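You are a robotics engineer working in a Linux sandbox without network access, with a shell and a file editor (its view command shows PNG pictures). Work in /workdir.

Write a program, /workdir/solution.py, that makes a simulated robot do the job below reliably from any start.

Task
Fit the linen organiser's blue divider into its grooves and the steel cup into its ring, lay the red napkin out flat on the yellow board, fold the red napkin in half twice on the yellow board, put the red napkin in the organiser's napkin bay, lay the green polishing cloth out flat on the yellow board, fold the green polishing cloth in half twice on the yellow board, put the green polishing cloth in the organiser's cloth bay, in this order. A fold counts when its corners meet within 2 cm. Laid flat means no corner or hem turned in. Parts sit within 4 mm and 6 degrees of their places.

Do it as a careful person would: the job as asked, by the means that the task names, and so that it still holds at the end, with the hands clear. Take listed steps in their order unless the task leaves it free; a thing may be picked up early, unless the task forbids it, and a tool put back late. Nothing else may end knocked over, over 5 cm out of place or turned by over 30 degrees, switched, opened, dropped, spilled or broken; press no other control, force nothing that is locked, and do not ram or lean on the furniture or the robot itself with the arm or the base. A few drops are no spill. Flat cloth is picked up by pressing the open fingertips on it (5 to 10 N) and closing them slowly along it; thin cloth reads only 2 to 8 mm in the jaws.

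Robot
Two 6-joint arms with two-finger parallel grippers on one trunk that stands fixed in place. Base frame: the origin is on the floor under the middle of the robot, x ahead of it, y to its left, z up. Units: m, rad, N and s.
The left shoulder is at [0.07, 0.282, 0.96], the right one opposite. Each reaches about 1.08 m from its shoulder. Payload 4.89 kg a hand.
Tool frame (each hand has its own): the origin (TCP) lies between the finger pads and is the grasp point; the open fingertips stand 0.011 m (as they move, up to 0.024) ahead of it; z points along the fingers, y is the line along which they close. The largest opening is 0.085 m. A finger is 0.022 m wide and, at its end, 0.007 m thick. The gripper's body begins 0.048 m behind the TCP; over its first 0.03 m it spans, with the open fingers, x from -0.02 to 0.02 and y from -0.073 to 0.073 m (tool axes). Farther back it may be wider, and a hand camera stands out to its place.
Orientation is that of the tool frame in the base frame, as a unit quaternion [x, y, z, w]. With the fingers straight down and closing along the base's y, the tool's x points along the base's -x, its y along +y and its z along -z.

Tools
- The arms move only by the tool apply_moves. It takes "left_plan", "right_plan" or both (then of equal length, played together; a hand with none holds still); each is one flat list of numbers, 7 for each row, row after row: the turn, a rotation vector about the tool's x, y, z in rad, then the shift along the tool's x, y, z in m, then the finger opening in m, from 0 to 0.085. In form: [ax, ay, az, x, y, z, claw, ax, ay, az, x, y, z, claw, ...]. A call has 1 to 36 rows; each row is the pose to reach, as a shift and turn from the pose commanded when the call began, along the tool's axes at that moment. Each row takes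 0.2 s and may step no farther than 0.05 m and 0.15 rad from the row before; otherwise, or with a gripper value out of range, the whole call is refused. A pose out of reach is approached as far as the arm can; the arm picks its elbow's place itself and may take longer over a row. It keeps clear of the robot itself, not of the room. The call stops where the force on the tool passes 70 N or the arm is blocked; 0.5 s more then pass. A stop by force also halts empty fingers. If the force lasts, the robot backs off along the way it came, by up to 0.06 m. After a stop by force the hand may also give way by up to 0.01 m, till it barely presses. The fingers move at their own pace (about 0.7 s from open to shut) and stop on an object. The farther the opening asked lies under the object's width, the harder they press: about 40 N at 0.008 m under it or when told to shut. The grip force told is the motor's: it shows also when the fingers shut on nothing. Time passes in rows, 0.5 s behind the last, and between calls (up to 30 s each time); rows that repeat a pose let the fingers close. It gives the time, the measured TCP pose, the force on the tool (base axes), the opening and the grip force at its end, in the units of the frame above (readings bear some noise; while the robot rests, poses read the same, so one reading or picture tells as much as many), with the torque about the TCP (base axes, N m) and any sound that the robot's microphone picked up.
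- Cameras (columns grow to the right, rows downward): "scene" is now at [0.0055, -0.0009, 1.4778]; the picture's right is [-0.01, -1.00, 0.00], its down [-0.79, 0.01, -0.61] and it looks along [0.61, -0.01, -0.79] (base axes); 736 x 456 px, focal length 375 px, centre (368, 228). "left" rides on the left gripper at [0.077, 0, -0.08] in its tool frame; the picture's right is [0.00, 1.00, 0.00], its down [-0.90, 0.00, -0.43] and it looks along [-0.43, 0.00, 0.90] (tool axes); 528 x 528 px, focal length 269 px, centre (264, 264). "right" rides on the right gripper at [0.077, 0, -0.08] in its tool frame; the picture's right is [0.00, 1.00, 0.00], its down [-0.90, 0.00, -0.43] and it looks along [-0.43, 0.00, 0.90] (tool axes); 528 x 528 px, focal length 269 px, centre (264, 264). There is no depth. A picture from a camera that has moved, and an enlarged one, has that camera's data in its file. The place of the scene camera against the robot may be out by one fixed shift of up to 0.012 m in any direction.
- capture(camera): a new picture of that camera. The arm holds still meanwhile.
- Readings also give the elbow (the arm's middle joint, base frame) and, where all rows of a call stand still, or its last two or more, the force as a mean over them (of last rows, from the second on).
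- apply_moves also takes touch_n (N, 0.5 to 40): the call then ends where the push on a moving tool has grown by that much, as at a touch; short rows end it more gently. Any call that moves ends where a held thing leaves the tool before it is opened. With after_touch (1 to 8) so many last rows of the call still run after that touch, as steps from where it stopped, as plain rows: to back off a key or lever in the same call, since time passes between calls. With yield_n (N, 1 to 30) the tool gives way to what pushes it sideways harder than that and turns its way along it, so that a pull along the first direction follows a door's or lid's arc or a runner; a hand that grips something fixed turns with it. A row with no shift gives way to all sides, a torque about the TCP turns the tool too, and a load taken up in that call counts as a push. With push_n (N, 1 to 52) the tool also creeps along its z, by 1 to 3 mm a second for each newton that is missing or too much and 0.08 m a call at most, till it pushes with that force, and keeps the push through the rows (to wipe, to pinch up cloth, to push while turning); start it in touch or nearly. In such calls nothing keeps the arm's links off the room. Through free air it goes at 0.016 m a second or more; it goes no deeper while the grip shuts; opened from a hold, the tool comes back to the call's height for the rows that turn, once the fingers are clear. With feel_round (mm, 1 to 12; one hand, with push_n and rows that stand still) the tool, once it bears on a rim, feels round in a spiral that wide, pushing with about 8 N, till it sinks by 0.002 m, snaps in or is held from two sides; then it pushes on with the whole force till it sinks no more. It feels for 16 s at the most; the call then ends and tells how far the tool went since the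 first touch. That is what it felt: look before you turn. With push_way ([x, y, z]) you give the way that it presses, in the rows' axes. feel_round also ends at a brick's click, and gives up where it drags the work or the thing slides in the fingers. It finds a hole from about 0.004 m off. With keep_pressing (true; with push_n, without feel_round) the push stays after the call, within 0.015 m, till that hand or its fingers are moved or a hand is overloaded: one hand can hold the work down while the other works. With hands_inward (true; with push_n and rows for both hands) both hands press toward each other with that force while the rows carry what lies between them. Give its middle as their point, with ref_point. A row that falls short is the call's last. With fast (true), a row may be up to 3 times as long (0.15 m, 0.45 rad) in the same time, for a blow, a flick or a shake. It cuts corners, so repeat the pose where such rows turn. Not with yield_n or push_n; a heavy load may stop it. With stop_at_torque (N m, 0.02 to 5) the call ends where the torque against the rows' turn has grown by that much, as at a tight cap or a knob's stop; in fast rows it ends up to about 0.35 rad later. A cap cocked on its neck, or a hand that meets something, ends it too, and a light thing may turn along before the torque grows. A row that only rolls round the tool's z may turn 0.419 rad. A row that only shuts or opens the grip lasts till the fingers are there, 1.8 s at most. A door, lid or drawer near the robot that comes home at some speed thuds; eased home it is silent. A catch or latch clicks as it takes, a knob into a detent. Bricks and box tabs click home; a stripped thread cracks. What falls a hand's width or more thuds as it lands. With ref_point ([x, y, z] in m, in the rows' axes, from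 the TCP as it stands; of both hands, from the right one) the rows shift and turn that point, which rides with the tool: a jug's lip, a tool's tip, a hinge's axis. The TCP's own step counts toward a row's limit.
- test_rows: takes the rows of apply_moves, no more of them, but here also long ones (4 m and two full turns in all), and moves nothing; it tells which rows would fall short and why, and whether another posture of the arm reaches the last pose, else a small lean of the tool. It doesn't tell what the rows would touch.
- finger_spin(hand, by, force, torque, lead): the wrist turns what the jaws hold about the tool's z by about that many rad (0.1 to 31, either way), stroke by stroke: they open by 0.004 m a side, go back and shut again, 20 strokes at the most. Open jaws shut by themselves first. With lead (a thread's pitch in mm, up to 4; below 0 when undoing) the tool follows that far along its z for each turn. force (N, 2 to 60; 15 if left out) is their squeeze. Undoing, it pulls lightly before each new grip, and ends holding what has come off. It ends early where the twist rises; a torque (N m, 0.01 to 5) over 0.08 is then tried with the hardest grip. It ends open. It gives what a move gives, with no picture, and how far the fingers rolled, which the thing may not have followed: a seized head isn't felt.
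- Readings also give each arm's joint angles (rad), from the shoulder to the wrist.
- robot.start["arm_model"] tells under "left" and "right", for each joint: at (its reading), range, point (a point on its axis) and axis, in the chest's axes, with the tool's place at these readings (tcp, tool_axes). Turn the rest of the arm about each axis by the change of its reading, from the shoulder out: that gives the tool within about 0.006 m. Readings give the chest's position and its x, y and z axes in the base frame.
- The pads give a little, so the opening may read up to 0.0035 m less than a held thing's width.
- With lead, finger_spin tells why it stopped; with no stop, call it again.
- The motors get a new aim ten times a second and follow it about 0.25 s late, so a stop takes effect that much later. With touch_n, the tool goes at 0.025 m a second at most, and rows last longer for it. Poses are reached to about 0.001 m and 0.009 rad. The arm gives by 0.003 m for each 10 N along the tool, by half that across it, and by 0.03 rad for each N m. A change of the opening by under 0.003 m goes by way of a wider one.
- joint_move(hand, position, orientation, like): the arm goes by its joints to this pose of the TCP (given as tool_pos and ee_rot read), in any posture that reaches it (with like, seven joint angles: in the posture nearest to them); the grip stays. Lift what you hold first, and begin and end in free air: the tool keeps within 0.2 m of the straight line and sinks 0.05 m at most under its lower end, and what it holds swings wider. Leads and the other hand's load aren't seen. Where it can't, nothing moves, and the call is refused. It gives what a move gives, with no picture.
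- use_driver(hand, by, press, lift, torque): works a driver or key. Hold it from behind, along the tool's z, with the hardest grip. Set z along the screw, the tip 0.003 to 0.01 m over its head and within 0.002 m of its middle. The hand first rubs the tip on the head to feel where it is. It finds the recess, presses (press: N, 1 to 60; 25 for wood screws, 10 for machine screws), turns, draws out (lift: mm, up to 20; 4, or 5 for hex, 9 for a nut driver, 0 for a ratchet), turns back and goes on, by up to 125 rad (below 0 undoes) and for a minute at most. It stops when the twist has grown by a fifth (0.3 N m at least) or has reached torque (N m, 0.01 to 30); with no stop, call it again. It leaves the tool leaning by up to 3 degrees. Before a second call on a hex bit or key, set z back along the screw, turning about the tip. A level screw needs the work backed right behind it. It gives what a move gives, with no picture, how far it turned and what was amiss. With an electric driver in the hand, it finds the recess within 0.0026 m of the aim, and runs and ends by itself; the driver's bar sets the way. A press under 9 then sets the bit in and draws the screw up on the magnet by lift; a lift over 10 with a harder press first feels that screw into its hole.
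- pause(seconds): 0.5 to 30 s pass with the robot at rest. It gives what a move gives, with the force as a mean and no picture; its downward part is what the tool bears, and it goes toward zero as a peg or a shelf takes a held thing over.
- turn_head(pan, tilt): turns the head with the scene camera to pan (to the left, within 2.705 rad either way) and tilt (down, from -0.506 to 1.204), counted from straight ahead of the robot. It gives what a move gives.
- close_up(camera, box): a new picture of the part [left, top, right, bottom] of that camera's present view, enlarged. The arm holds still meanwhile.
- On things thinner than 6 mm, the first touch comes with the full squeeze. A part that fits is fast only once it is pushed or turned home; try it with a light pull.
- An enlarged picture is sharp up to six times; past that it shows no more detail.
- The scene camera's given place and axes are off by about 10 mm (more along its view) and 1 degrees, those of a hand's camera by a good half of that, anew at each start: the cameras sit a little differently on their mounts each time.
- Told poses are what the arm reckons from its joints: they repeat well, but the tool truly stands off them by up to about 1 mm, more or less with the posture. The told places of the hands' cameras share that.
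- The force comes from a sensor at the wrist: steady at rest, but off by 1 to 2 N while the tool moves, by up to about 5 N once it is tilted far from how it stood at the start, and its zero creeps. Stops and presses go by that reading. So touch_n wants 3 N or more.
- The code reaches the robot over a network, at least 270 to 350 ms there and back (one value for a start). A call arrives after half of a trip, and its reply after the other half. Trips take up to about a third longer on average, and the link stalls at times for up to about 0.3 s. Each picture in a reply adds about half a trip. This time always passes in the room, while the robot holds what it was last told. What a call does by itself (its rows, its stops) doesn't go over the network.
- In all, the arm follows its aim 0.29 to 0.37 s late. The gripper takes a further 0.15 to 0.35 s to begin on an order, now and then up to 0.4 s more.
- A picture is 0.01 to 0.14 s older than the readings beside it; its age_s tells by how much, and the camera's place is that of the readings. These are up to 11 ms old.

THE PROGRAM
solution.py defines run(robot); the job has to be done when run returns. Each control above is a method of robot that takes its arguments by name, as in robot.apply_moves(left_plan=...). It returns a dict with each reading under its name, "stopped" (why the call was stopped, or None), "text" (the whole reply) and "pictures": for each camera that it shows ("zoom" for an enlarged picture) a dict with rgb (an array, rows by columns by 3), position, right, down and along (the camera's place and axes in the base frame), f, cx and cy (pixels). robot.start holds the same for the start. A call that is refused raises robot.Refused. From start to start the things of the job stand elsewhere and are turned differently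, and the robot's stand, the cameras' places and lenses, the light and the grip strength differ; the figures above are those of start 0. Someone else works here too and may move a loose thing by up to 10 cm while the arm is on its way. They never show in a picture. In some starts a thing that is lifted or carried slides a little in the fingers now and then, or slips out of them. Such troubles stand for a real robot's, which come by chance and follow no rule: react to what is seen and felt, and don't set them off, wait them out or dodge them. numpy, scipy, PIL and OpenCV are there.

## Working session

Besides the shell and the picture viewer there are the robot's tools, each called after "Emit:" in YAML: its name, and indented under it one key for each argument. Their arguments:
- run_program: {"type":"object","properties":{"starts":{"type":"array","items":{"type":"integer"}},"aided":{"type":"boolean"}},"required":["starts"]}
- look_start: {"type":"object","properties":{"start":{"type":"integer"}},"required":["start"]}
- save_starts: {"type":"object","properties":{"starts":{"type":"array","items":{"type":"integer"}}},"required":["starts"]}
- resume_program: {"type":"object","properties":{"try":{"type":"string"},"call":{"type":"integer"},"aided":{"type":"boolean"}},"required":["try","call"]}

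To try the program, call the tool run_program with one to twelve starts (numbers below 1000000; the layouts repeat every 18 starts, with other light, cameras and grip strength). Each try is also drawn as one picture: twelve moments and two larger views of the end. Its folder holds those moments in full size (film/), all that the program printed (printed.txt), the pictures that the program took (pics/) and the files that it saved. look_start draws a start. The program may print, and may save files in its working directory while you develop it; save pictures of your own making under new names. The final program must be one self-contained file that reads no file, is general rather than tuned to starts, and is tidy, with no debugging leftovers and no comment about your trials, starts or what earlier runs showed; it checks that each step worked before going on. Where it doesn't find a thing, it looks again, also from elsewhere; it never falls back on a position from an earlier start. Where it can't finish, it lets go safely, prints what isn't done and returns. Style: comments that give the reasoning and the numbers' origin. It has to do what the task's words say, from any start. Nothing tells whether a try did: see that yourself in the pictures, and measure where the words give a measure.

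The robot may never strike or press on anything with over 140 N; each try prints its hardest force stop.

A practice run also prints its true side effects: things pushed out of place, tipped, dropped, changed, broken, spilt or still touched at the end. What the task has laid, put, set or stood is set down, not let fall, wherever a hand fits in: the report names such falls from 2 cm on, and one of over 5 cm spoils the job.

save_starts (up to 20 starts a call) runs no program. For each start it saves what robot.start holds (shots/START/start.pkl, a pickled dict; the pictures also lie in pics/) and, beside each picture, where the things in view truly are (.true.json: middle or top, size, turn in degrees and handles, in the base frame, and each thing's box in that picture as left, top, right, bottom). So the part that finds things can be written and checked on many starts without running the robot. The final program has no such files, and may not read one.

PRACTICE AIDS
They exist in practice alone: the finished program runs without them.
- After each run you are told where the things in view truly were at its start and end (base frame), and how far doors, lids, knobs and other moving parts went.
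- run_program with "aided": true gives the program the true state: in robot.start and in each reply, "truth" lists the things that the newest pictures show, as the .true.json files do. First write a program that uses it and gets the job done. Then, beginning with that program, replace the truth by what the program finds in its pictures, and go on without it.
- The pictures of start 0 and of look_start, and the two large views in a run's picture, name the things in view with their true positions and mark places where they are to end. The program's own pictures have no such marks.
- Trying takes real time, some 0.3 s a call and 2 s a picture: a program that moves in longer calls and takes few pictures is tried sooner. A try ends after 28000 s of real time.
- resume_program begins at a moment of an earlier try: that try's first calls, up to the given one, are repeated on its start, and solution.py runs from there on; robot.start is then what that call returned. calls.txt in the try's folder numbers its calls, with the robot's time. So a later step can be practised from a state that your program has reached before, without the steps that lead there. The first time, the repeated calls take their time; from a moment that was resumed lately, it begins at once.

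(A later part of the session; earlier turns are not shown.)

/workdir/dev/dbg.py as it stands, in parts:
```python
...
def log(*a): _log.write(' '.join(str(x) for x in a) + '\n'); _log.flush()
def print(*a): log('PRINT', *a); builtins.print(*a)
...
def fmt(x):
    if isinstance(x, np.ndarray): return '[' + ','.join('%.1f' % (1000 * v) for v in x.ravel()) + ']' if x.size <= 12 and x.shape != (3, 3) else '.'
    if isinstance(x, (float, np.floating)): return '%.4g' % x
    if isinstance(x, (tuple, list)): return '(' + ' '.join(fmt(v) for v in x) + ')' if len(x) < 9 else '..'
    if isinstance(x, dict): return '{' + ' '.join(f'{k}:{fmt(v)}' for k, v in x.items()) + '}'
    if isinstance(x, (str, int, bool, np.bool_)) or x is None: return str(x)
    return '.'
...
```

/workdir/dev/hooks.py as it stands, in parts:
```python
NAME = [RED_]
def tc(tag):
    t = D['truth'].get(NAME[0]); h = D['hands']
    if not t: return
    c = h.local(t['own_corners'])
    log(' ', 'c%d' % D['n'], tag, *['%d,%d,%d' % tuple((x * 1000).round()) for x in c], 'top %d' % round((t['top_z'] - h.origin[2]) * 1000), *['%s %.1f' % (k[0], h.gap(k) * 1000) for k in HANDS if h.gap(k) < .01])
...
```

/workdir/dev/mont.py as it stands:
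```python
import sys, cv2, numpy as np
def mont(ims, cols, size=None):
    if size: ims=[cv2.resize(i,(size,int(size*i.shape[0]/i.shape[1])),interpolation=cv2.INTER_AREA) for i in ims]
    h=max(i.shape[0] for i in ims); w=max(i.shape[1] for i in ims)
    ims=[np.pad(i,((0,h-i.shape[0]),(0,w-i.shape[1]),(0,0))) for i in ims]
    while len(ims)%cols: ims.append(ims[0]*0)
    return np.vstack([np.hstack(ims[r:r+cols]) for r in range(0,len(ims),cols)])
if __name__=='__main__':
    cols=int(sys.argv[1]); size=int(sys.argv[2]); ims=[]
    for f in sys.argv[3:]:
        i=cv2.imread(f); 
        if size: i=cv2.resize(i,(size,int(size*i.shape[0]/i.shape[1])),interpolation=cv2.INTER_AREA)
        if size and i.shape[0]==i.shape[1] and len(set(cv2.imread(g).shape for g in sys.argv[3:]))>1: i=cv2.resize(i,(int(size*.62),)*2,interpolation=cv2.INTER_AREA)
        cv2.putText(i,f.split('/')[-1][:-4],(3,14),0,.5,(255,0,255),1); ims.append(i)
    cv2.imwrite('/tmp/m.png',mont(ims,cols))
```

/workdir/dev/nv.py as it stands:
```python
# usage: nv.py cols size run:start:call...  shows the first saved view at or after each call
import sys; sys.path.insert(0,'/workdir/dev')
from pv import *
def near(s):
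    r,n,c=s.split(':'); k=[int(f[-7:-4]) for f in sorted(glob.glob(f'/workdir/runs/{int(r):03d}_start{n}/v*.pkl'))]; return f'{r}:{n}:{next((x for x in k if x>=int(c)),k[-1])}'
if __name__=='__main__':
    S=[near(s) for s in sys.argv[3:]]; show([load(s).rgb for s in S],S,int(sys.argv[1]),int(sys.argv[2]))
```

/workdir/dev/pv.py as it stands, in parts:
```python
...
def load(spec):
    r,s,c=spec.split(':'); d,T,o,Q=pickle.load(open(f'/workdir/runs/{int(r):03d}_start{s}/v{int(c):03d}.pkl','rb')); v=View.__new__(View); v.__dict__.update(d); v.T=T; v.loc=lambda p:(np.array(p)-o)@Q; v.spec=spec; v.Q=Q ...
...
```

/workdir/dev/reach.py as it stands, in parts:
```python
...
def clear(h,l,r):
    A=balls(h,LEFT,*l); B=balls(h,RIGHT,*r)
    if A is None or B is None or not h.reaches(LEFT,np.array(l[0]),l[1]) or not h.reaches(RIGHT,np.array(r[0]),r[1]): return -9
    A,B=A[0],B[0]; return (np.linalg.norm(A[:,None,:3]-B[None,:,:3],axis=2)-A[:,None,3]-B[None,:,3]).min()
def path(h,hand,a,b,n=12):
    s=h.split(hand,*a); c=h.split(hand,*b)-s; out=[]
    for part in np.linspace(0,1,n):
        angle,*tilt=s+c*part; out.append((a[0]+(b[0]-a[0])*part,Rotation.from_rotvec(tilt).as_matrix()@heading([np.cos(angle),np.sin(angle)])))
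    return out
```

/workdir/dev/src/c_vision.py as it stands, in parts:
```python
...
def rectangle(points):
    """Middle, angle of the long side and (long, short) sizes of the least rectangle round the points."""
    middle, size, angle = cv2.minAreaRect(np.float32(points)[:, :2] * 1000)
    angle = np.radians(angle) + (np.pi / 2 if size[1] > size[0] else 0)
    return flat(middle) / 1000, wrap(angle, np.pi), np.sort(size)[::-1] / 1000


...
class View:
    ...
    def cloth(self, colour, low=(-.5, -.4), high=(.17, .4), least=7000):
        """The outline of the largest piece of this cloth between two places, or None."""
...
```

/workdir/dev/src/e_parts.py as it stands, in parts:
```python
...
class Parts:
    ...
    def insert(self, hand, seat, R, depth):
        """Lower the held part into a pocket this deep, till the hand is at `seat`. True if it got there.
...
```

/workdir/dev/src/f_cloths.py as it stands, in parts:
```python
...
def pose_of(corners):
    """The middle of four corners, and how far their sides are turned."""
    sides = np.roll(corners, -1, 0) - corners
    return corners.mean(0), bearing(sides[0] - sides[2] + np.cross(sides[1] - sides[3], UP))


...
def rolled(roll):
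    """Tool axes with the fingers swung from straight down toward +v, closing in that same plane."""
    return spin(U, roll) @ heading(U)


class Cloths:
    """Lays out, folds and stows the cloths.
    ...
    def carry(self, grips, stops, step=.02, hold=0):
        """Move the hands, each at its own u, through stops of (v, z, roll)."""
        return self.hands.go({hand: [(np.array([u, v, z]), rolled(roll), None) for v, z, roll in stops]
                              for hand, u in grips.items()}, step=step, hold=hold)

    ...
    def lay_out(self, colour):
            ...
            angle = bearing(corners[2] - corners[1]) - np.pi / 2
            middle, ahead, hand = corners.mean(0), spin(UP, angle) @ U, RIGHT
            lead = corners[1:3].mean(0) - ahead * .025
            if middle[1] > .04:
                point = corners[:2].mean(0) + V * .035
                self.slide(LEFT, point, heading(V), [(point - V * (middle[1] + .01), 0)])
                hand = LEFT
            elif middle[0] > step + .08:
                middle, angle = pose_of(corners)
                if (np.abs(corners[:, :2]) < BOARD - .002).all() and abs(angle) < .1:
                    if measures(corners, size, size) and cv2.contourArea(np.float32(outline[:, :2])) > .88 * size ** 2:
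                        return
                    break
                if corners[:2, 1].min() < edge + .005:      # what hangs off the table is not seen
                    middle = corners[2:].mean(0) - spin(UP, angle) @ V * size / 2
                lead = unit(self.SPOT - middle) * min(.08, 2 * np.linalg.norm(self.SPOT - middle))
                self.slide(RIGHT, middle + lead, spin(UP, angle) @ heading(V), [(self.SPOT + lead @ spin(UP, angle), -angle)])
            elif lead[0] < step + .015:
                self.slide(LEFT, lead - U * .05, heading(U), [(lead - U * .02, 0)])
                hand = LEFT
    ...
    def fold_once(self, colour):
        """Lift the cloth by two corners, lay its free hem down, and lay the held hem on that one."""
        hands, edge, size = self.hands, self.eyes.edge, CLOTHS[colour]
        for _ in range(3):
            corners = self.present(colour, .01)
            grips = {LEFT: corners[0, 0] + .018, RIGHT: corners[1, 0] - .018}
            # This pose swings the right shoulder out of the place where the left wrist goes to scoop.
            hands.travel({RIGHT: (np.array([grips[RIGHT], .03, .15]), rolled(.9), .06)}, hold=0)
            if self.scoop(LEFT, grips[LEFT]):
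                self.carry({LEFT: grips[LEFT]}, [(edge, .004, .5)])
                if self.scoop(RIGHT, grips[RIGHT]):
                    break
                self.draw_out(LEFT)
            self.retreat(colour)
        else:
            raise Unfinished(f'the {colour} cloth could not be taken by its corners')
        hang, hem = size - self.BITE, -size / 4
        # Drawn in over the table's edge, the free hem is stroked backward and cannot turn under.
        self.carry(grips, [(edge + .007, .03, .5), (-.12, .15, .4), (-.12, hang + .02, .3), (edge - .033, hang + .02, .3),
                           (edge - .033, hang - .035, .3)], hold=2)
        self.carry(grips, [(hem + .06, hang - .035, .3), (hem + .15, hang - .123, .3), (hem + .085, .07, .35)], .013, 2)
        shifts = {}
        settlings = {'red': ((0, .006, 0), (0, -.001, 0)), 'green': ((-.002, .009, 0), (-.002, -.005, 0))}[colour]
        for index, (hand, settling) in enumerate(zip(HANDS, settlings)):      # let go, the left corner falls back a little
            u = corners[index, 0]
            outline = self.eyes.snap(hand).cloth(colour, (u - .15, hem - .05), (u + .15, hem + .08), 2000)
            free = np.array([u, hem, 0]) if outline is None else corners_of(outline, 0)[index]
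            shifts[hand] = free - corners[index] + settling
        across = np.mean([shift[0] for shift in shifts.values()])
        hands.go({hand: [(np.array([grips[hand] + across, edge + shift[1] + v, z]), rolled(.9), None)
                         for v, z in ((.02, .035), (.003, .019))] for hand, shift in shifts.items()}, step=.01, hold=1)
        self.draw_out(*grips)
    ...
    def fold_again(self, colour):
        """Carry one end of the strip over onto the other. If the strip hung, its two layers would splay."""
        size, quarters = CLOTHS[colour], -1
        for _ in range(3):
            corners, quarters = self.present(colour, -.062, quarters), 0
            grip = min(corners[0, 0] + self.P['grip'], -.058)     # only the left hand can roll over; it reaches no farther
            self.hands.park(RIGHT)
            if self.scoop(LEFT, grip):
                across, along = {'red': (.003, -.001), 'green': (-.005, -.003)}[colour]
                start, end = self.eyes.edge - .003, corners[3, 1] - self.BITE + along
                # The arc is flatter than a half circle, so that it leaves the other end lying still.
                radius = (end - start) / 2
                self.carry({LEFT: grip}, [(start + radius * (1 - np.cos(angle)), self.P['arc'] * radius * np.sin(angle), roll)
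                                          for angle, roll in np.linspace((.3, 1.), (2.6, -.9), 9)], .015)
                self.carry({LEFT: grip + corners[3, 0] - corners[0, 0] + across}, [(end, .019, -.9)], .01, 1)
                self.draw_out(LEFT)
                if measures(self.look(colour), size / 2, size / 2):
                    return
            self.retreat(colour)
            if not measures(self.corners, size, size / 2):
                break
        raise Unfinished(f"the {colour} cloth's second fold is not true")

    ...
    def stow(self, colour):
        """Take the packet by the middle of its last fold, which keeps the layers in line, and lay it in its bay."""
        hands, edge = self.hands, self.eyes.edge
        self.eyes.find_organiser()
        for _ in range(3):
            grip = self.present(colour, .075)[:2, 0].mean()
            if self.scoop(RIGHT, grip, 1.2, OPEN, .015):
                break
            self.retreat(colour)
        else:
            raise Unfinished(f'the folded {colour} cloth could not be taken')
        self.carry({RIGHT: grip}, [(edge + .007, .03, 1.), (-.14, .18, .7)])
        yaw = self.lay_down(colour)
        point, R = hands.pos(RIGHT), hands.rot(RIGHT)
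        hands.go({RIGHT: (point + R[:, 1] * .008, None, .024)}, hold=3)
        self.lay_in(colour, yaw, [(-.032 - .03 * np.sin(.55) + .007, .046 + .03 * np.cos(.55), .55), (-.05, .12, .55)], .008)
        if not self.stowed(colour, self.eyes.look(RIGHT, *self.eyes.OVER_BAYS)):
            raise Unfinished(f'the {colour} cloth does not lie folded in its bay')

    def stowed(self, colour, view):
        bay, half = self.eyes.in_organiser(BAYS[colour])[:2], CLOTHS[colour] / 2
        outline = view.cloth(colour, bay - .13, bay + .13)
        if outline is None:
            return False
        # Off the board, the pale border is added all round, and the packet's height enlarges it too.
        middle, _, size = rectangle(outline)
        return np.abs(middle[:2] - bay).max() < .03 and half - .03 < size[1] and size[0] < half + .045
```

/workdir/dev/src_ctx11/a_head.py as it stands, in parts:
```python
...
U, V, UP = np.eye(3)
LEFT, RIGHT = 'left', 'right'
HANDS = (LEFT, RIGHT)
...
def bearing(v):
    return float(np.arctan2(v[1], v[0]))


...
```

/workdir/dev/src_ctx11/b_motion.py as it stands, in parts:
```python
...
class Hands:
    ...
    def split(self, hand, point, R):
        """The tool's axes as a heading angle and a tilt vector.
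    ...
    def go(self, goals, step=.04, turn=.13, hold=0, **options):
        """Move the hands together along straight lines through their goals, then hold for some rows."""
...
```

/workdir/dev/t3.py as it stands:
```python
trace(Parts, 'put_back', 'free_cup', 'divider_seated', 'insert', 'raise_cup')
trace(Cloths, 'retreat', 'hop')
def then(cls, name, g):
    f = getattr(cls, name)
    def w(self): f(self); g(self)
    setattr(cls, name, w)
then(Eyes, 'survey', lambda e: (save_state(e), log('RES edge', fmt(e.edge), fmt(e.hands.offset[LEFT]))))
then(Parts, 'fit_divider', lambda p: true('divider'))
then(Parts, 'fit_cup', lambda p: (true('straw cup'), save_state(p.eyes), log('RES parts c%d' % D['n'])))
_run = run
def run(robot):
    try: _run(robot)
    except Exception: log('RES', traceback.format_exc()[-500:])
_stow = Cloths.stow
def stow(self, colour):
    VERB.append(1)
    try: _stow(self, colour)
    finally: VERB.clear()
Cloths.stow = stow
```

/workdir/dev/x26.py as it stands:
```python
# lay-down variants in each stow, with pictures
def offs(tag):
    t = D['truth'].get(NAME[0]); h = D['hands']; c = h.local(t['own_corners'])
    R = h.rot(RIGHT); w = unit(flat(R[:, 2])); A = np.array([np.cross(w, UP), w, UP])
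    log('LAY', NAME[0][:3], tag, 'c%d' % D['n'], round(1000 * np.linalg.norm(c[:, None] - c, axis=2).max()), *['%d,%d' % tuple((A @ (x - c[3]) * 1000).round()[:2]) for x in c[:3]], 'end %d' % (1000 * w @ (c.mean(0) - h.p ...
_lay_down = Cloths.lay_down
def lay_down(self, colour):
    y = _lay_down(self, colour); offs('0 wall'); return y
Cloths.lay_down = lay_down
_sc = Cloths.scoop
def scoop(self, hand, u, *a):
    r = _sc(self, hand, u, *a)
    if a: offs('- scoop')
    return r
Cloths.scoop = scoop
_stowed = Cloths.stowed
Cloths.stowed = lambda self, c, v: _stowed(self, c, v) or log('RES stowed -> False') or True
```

View /tmp/m1.png

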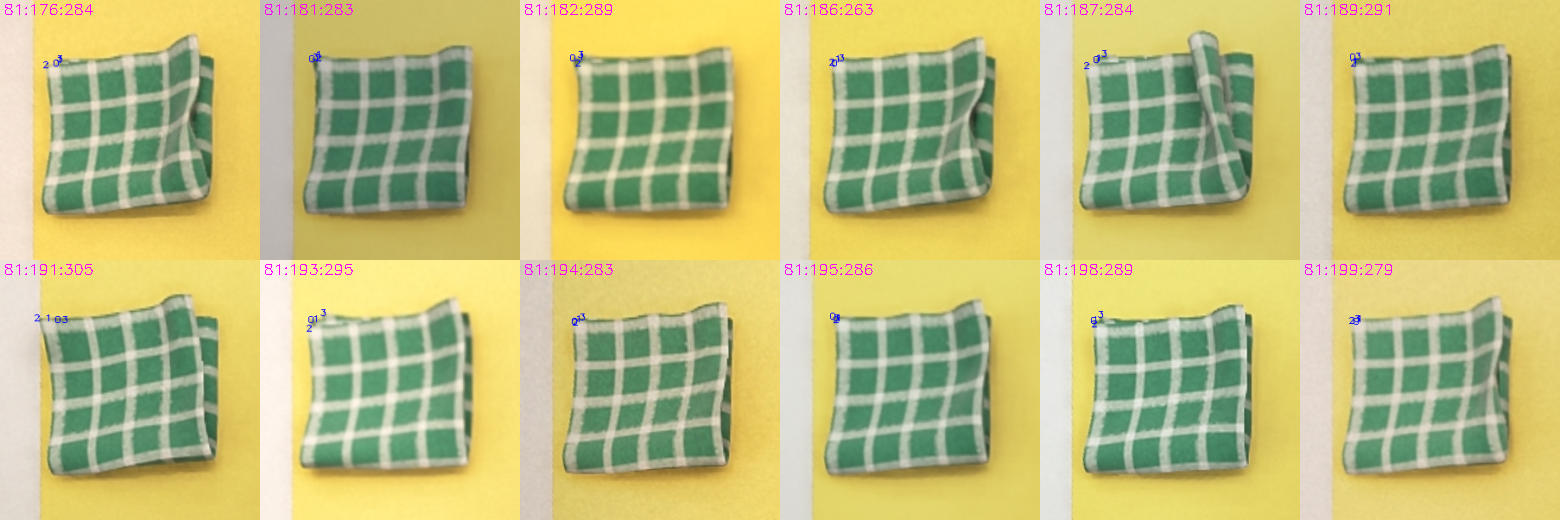

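View /tmp/m2.png

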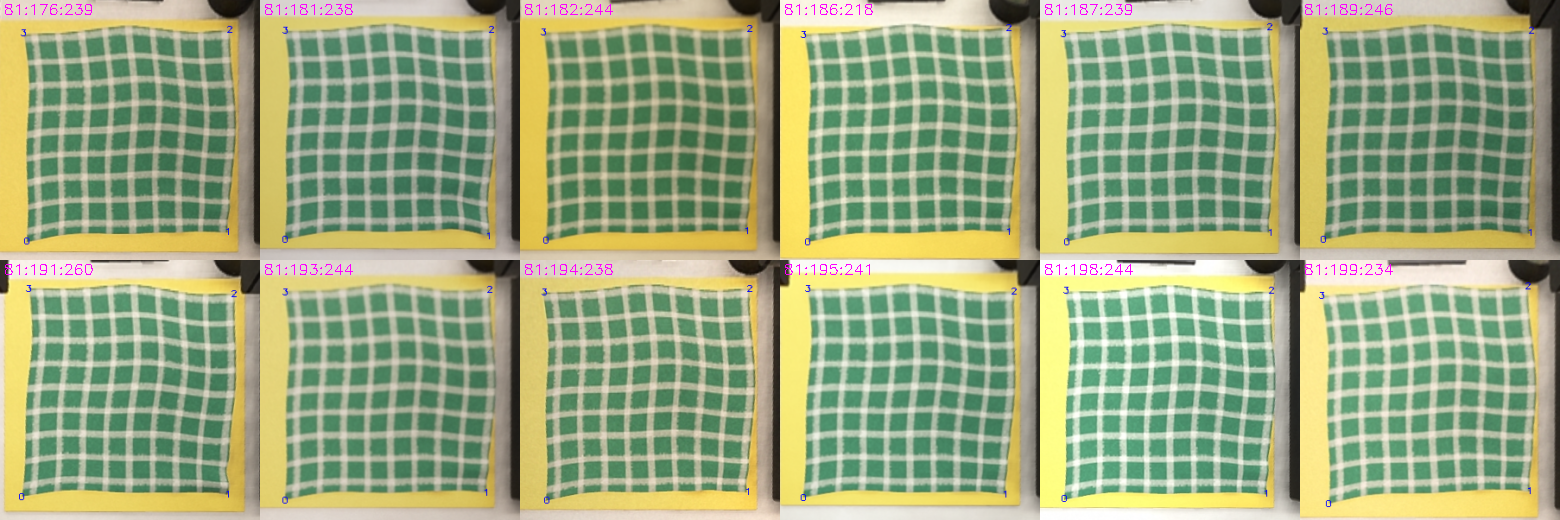

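View /tmp/m.png

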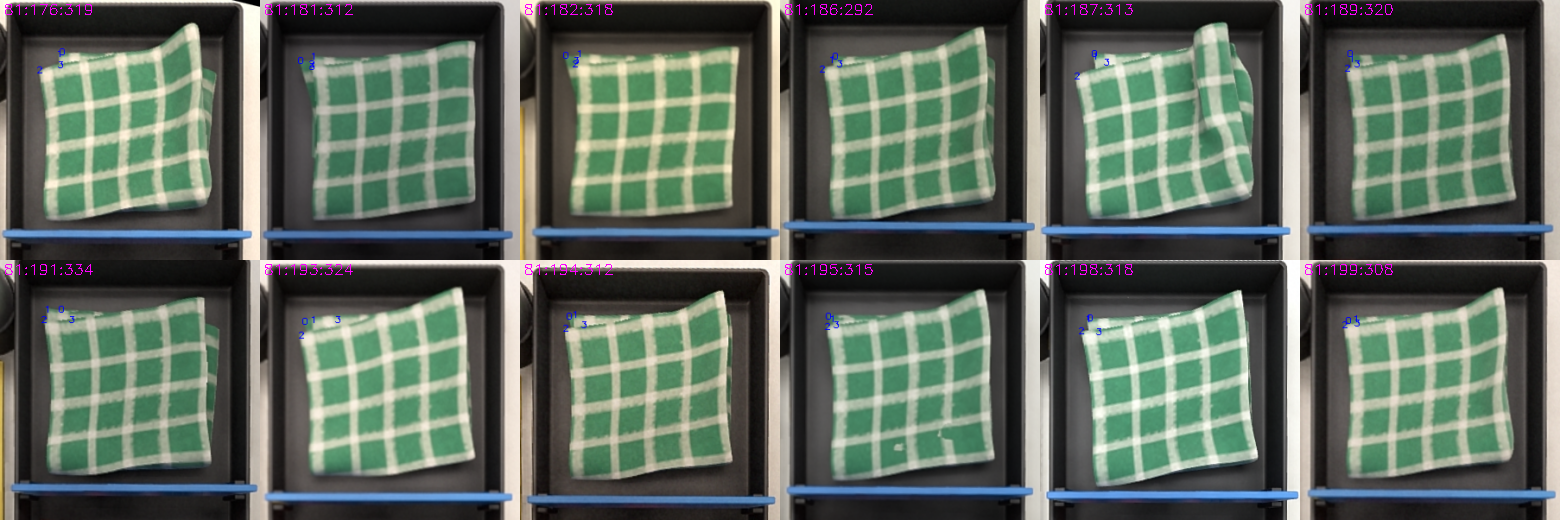

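```bash
cd /workdir/dev; for r in 70 71 72 73 74 75 76 77 78; do echo run $r; grep -h "RES gre f1" ../runs/0${r}_*/log.txt | awk '{printf "%s %s | ", $7,$8}'; echo; done; grep -n "settlings =" src_ctx*/f_cloths.py | cut -c1-220; cat x12.py; ls ../runs | tail -30
```

```text
run 70

run 71

run 72

run 73
-1,1 -4,2 | 4,-4 1,4 | 4,-6 3,4 | 4,-2 2,4 | 5,-6 4,1 | 
run 74

run 75

run 76
5,-4 1,8 | 6,-3 1,7 | 1,0 -1,3 | 0,1 -2,4 | 3,-1 0,3 | 3,-8 -11,6 | 4,-4 1,6 | 4,-4 0,7 | 2,-1 1,2 | 
run 77
4,-6 1,8 | 3,-3 0,7 | 4,-1 1,10 | 5,-8 3,3 | 1,-2 -1,3 | 
run 78

def run(robot):
    hands, eyes, cl = setup(robot)
    VERB.append(1)
    try:
        colour, first, *a = next_variant().split(',')
        Cloths.P.update({k: float(v) for k, v in (x.split('=') for x in a)})
        cloth_steps(cl, colour, int(first))
    except Exception: log(traceback.format_exc()[-400:])
076_start185
076_start187
076_start188
076_start190
076_start192
076_start195
076_start196
077_start176
077_start180
077_start183
077_start187
077_start190
077_start192
077_start195
077_start197
078_start190
079_start190
080_start195
081_start176
081_start181
081_start182
081_start186
081_start187
081_start189
081_start191
081_start193
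081_start194
081_start195
081_start198
081_start199
```

```bash
cd /workdir/dev; cat > f2b.py <<'E'
import sys,glob,re,numpy as np
rows=[]
for r in sys.argv[2:]:
  for d in sorted(glob.glob(f'/workdir/runs/{int(r):03d}_*')):
    on=False
    for l in open(d+'/log.txt',errors='ignore'):
        w=l.split()
        if re.match(r'RES %s f1'%sys.argv[1],l): on=True; sc=None; f1=' '.join(w[6:8])
        elif on and len(w)>6 and w[1]=='slide': sl=np.array([x.split(',') for x in w[2:6]],int)
        elif on and len(w)>6 and w[1]=='scoop': sc=np.array([x.split(',') for x in w[2:6]],int); gap=w[-1]
        elif on and len(w)>6 and w[1]=='draw_out': do=np.array([x.split(',') for x in w[2:6]],int)
        elif on and w[0]=='seen' and sc is None: seen=np.array([x.split(',') for x in w[1:5]],int)
        elif on and re.match(r'RES %s f2'%sys.argv[1],l):
            on=False
            if sc is not None:
                g=min(seen[0,0]+65,-58)
                rows.append((seen[1,0]-g,'%s %s f1 %-12s open %d spine %d far-spine %d hem %d %d gap %s | c2-c1 %s c1-c0 %s c3-c0 %s sp %s top %s'%(r,d[-3:],f1,g-sl[[1,2],0].mean(),seen[1,0]-g,seen[2,0]-g,sl[1,1],sl[2,1],gap,do[2]-do[1],do[1]-do[0],do[3]-do[0],w[4],w[-1])))
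for _,s in sorted(rows): print(s)
E
python3 f2b.py gre 73 76 77 81
```

```text
81 191 f1 1,-6 -8,4    open 67 spine 60 far-spine 53 hem -188 -196 gap 3.6 | c2-c1 [-6 -2  5] c1-c0 [  1 -10  22] c3-c0 [ 6  0 -1] sp 32 top 29
76 180 f1 5,-4 1,8     open 65 spine 64 far-spine 55 hem -195 -194 gap 2.7 | c2-c1 [-12  -8   1] c1-c0 [ 5 -2  2] c3-c0 [ 3  5 -1] sp 19 top 34
76 183 f1 6,-3 1,7     open 58 spine 70 far-spine 65 hem -197 -194 gap 2.9 | c2-c1 [-8 -3  0] c1-c0 [ 8 -8  2] c3-c0 [ 2  4 -1] sp 15 top 35
73 195 f1 4,-2 2,4     open 58 spine 71 far-spine 61 hem -198 -196 gap 3.2 | c2-c1 [-5 -3  1] c1-c0 [9 5 2] c3-c0 [ 2  2 -1] sp 12 top 35
77 176 f1 4,-6 1,8     open 63 spine 75 far-spine 55 hem -197 -194 gap 2.8 | c2-c1 [-12 -11   1] c1-c0 [2 2 1] c3-c0 [ 4  5 -2] sp 20 top 34
73 188 f1 4,-4 1,4     open 57 spine 76 far-spine 61 hem -196 -195 gap 3.0 | c2-c1 [-3 -3  1] c1-c0 [13 13  1] c3-c0 [ 6  3 -1] sp 18 top 33
77 183 f1 4,-1 1,10    open 60 spine 76 far-spine 60 hem -196 -195 gap 2.9 | c2-c1 [-10  -4   1] c1-c0 [ 5 -2  2] c3-c0 [ 2  3 -1] sp 12 top 34
81 176 f1 4,-3 0,7     open 61 spine 77 far-spine 57 hem -196 -196 gap 2.8 | c2-c1 [-11  -4   2] c1-c0 [3 2 1] c3-c0 [ 2  5 -1] sp 13 top 33
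77 180 f1 3,-3 0,7     open 61 spine 78 far-spine 57 hem -195 -195 gap 2.7 | c2-c1 [-9 -4  1] c1-c0 [ 1 -2  2] c3-c0 [ 2  1 -1] sp 13 top 34
81 198 f1 6,-6 -3,1    open 56 spine 78 far-spine 64 hem -191 -194 gap 3.3 | c2-c1 [ 0 -4  2] c1-c0 [ 3 -1  2] c3-c0 [ 5  5 -1] sp 11 top 23
76 188 f1 3,-1 0,3     open 57 spine 80 far-spine 70 hem -194 -194 gap 3.3 | c2-c1 [-3  1  2] c1-c0 [ 8 -2  2] c3-c0 [ 1  2 -1] sp 8 top 40
76 195 f1 4,-4 0,7     open 58 spine 80 far-spine 63 hem -196 -195 gap 2.9 | c2-c1 [-7 -3  1] c1-c0 [ 6 -7  2] c3-c0 [ 4  3 -1] sp 15 top 33
76 196 f1 2,-1 1,2     open 57 spine 80 far-spine 64 hem -195 -194 gap 3.3 | c2-c1 [-1 -1  1] c1-c0 [ 3 -4  2] c3-c0 [ 1  1 -1] sp 8 top 34
81 186 f1 6,-6 1,7     open 60 spine 80 far-spine 62 hem -198 -196 gap 3.2 | c2-c1 [-4 -3  1] c1-c0 [2 3 1] c3-c0 [ 5  5 -1] sp 9 top 35
81 187 f1 6,-6 -1,6    open 58 spine 80 far-spine 63 hem -195 -194 gap 2.8 | c2-c1 [-9 -7  1] c1-c0 [2 1 1] c3-c0 [ 6  6 -2] sp 17 top 33
81 189 f1 2,-4 -1,2    open 57 spine 80 far-spine 62 hem -196 -195 gap 3.0 | c2-c1 [-1 -3  1] c1-c0 [ 3 -4  2] c3-c0 [ 4  1 -1] sp 9 top 29
81 193 f1 8,-9 -1,4    open 58 spine 80 far-spine 66 hem -195 -195 gap 3.1 | c2-c1 [-5 -8  1] c1-c0 [5 0 1] c3-c0 [10  7 -2] sp 18 top 26
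73 196 f1 5,-6 4,1     open 55 spine 81 far-spine 64 hem -196 -193 gap 3.3 | c2-c1 [-1 -4  3] c1-c0 [16 14 -1] c3-c0 [ 5  3 -1] sp 21 top 26
76 190 f1 3,-8 -11,6   open 52 spine 81 far-spine 63 hem -189 -197 gap 2.8 | c2-c1 [-2  5 12] c1-c0 [ 10 -14   3] c3-c0 [8 2 0] sp 19 top 35
77 192 f1 5,-8 3,3     open 59 spine 81 far-spine 64 hem -198 -193 gap 3.2 | c2-c1 [-3 -8  1] c1-c0 [2 4 2] c3-c0 [ 8  2 -1] sp 11 top 25
81 194 f1 7,-7 -1,4    open 54 spine 81 far-spine 67 hem -195 -196 gap 3.2 | c2-c1 [-2 -4  1] c1-c0 [4 2 1] c3-c0 [ 6  4 -1] sp 8 top 29
81 199 f1 4,-1 -3,7    open 59 spine 81 far-spine 62 hem -195 -197 gap 2.7 | c2-c1 [-5 -1  1] c1-c0 [3 0 2] c3-c0 [ 0  2 -1] sp 6 top 30
73 192 f1 4,-6 3,4     open 59 spine 82 far-spine 64 hem -198 -195 gap 3.2 | c2-c1 [-4 -2  2] c1-c0 [11 11  1] c3-c0 [ 6  3 -1] sp 15 top 34
76 184 f1 1,0 -1,3     open 55 spine 82 far-spine 64 hem -195 -196 gap 2.7 | c2-c1 [-1  0  2] c1-c0 [ 3 -3  2] c3-c0 [ 1  1 -1] sp 7 top 41
76 192 f1 4,-4 1,6     open 57 spine 82 far-spine 64 hem -198 -197 gap 3.2 | c2-c1 [-5 -4  1] c1-c0 [ 5 -2  2] c3-c0 [ 3  2 -1] sp 9 top 35
81 181 f1 3,-3 -3,0    open 55 spine 82 far-spine 68 hem -193 -194 gap 3.2 | c2-c1 [ 2 -5  3] c1-c0 [6 2 2] c3-c0 [ 3  1 -1] sp 9 top 25
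81 182 f1 6,-8 -2,4    open 56 spine 82 far-spine 63 hem -194 -196 gap 2.6 | c2-c1 [-2 -5  1] c1-c0 [ 8 -1  2] c3-c0 [ 7  3 -1] sp 10 top 24
81 195 f1 0,-1 -4,1    open 55 spine 82 far-spine 64 hem -193 -197 gap 3.2 | c2-c1 [-2 -1  1] c1-c0 [ 5 -2  1] c3-c0 [ 2 -1 -2] sp 5 top 28
76 185 f1 0,1 -2,4     open 56 spine 83 far-spine 67 hem -192 -195 gap 3.3 | c2-c1 [-3  0  2] c1-c0 [ 3 -5  2] c3-c0 [-1 -1 -1] sp 7 top 34
73 185 f1 -1,1 -4,2    open 55 spine 84 far-spine 66 hem -193 -195 gap 3.6 | c2-c1 [-2 -1  1] c1-c0 [12 10  0] c3-c0 [-1 -3 -1] sp 18 top 36
77 197 f1 1,-2 -1,3    open 53 spine 86 far-spine 72 hem -190 -191 gap 2.7 | c2-c1 [-5  0  2] c1-c0 [ 8 -6  1] c3-c0 [ 3 -1 -2] sp 9 top 38
```

```bash
cd /workdir/dev; cp -r src src_ctx12; cat pv.py | head -40; cat > tst.py <<'E'
import sys,re,glob; sys.path.insert(0,'/workdir/dev')
from nv import *
for r in sys.argv[1:]:
  for d in sorted(glob.glob(f'/workdir/runs/{int(r):03d}_*')):
    out=[]
    for l in open(d+'/log.txt',errors='ignore'):
        m=re.match(r'RES (red|gre) bay c(\d+) (\d+)',l)
        if m:
            col={'red':'red','gre':'green'}[m[1]]; v=load(near(f"{r}:{d.split('start')[1]}:{m[2]}")); bay=np.array([.26,-.05 if col=='red' else .124])
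            o=v.cloth(col,bay-.13,bay+.13)
            if o is not None: mid,_,size=rectangle(o); out.append(f'{m[1]} sp {m[3]} mid {((mid[:2]-bay)*1000).round()} size {(size*1000).round()}')
    print(r,d[-3:],*out)
E
python3 tst.py 76 81
```

```text
# usage: pv.py cols size run:call ...   (views saved by dbg)
import sys,pickle,glob,cv2,numpy as np
sys.path.insert(0,'/workdir/dev')
from mont import mont
exec(''.join(open(f).read() for f in sorted(glob.glob('/workdir/dev/src/[a-x]_*.py'))))
np.set_printoptions(precision=1,suppress=True,linewidth=200)
def load(spec):
    r,s,c=spec.split(':'); d,T,o,Q=pickle.load(open(f'/workdir/runs/{int(r):03d}_start{s}/v{int(c):03d}.pkl','rb')); v=View.__new__(View); v.__dict__.update(d); v.T=T; v.loc=lambda p:(np.array(p)-o)@Q; v.spec=spec; v.Q=Q; return v
def show(ims,names,cols,size):
    out=[]
    for i,n in zip(ims,names):
        i=cv2.resize(np.ascontiguousarray(i[...,::-1]),(size,size*i.shape[0]//i.shape[1]),interpolation=cv2.INTER_AREA); cv2.putText(i,n,(3,14),0,.5,(255,0,255),1); out.append(i)
    cv2.imwrite('/tmp/m.png',mont(out,cols))
if __name__=='__main__':
    show([load(s).rgb for s in sys.argv[3:]],sys.argv[3:],int(sys.argv[1]),int(sys.argv[2]))
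76 176
76 180 red sp 20 mid [ 11. -27.] size [141. 138.] gre sp 57 mid [ -1. -22.] size [171. 114.]
76 182 red sp 26 mid [  3. -31.] size [144. 144.]
76 183 red sp 14 mid [  3. -19.] size [141. 137.] gre sp 55 mid [-11.   5.] size [171. 162.]
76 184 red sp 21 mid [  3. -19.] size [145. 132.] gre sp 10 mid [6. 2.] size [159. 156.]
76 185 red sp 16 mid [  5. -24.] size [141. 139.] gre sp 11 mid [-1.  3.] size [164. 159.]
76 187 red sp 13 mid [ 11. -24.] size [142. 137.]
76 188 red sp 63 mid [  8. -13.] size [141. 125.] gre sp 10 mid [5. 6.] size [160. 158.]
76 190 red sp 19 mid [  7. -25.] size [142. 142.] gre sp 36 mid [  6. -21.] size [175. 117.]
76 192 red sp 19 mid [ 12. -22.] size [143. 138.] gre sp 31 mid [-2.  3.] size [163. 159.]
76 195 red sp 51 mid [  7. -18.] size [138. 134.] gre sp 15 mid [-18. -32.] size [179. 135.]
76 196 red sp 31 mid [ 13. -25.] size [146. 141.] gre sp 31 mid [  1. -16.] size [163. 131.]
81 176 red sp 14 mid [-9. -6.] size [139. 138.] gre sp 23 mid [ 5. 13.] size [175. 163.]
81 181 red sp 11 mid [-10. -10.] size [142. 138.] gre sp 13 mid [5. 5.] size [162. 158.]
81 182 red sp 9 mid [-11. -12.] size [143. 138.] gre sp 12 mid [-1.  2.] size [158. 152.]
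81 186 red sp 16 mid [-6. -5.] size [140. 137.] gre sp 15 mid [3. 5.] size [167. 160.]
81 187 red sp 8 mid [-11. -11.] size [142. 140.] gre sp 27 mid [ 2. 11.] size [174. 165.]
81 189 red sp 13 mid [-7. -2.] size [138. 136.] gre sp 13 mid [1. 2.] size [163. 149.]
81 191 red sp 8 mid [-12.  -8.] size [144. 133.] gre sp 24 mid [-1.  3.] size [164. 163.]
81 193 red sp 12 mid [-11.  -8.] size [140. 134.] gre sp 33 mid [ 3. 11.] size [159. 155.]
81 194 red sp 12 mid [-10.  -6.] size [142. 138.] gre sp 16 mid [ 0. 14.] size [171. 154.]
81 195 red sp 8 mid [-12.  -7.] size [145. 134.] gre sp 10 mid [-1.  8.] size [169. 149.]
81 198 red sp 12 mid [ -8. -11.] size [140. 137.] gre sp 16 mid [-1.  7.] size [168. 152.]
81 199 red sp 12 mid [-10.  -8.] size [140. 137.] gre sp 12 mid [-4.  9.] size [161. 160.]
```

```bash
cd /workdir/dev; python3 - <<'E'
s=open('src/f_cloths.py').read()
def rep(a,b):
    global s
    assert s.count(a)==1,a
    s=s.replace(a,b)
rep('''        """Move the hands, each at its own u, through stops of (v, z, roll)."""
        return self.hands.go({hand: [(np.array([u, v, z]), rolled(roll), None) for v, z, roll in stops]
                              for hand, u in grips.items()}, step=step, hold=hold)''','''        """Move the hands through stops of (v, z, roll), each one counted from its own point."""
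        return self.hands.go({hand: [(point + [0, v, z], rolled(roll), None) for v, z, roll in stops]
                              for hand, point in grips.items()}, step=step, hold=hold)''')
rep('''                middle, angle = pose_of(corners)
            misses''','''                middle, angle = pose_of(corners)
                if lengths.sum() < 1.3 * (np.linalg.norm(corners[::2] - corners[1::2], axis=1).sum()):
                    angle = bearing(corners[1:3].sum(0) - corners[::3].sum(0))
            misses''')
rep('''                self.carry({LEFT: grips[LEFT]}, [(edge, .004, .5)])''','''                self.carry({LEFT: U * grips[LEFT]}, [(edge, .004, .5)])''')
rep('''        hang, hem = size - self.BITE, -size / 4
''','''        hang, hem, P = size - self.BITE, -size / 4, self.P[colour]
        # The fold forms where the cloth hangs from the hands' height, so each hand goes as much higher as its side's middle is farther.
        rises = (corners[:2, 1] + corners[[3, 2], 1] - size) / 2 - (edge - self.OVERHANG) + P['rises']
        points = {hand: U * grips[hand] + UP * rise for hand, rise in zip(HANDS, rises)}
''')
rep('''        self.carry(grips, [(edge + .007, .03, .5), (-.12, .15, .4)''','''        self.carry(points, [(edge + .007, .03, .5), (-.12, .15, .4)''')
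rep('''        self.carry(grips, [(hem + .06, hang - .035, .3), (hem + .15, hang - .123, .3), (hem + .085, .07, .35)], .013, 2)''',
'''        self.carry(points, [(hem + .06, hang - .035, .3), (hem + .15, hang - .123, .3)], .013)
        self.carry(points, [(hem + .085, .07, .35)], .013, 2)''')
rep('''        settlings = {'red': ((0, .006, 0), (0, -.001, 0)), 'green': ((-.002, .009, 0), (-.002, -.005, 0))}[colour]
''','''        settlings = P['settlings']
''')
rep('''wipe=1)''','''wipe=1,
             red=dict(rises=(-.001, .001), settlings=((0, .005, 0), (0, -.001, 0)), second=(.003, -.001)),
             green=dict(rises=(-.0015, .0015), settlings=((-.004, .006, 0), (-.004, -.002, 0)), second=(-.005, -.003)))''')
rep('''{'red': (.003, -.001), 'green': (-.005, -.003)}[colour]''','''self.P[colour]['second']''')
rep('''self.carry({LEFT: grip}, [(start''','''self.carry({LEFT: U * grip}, [(start''')
rep('''self.carry({LEFT: grip + corners[3, 0] - corners[0, 0] + across}''','''self.carry({LEFT: U * (grip + corners[3, 0] - corners[0, 0] + across)}''')
rep('''self.carry({RIGHT: grip}, [''','''self.carry({RIGHT: U * grip}, [''')
rep('''.max() < .03 and half - .03 < size[1] and size[0] < half + .045''','''.max() < .04 and half - .03 < size[1] and size[0] < half + .065''')
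open('src/f_cloths.py','w').write(s)
E
cat > x27.py <<'E'
_f1 = Cloths.fold_once
def fold_once(self, colour):
    VERB.append(1)
    try: _f1(self, colour)
    finally: VERB.clear()
Cloths.fold_once = fold_once
_c2 = Cloths.carry
def carry(self, grips, stops, *a, **k):
    if len(grips) == 2 and len(stops) > 3: log('RISES', NAME[0][:3], fmt(grips[LEFT]), fmt(grips[RIGHT]))
    return _c2(self, grips, stops, *a, **k)
Cloths.carry = carry
_do = Cloths.draw_out
def draw_out(self, *h):
    tc('placed'); return _do(self, *h)
Cloths.draw_out = draw_out
E
./mk.sh dbg.py hooks.py t3.py x26.py x27.py
```

```text
ok
```

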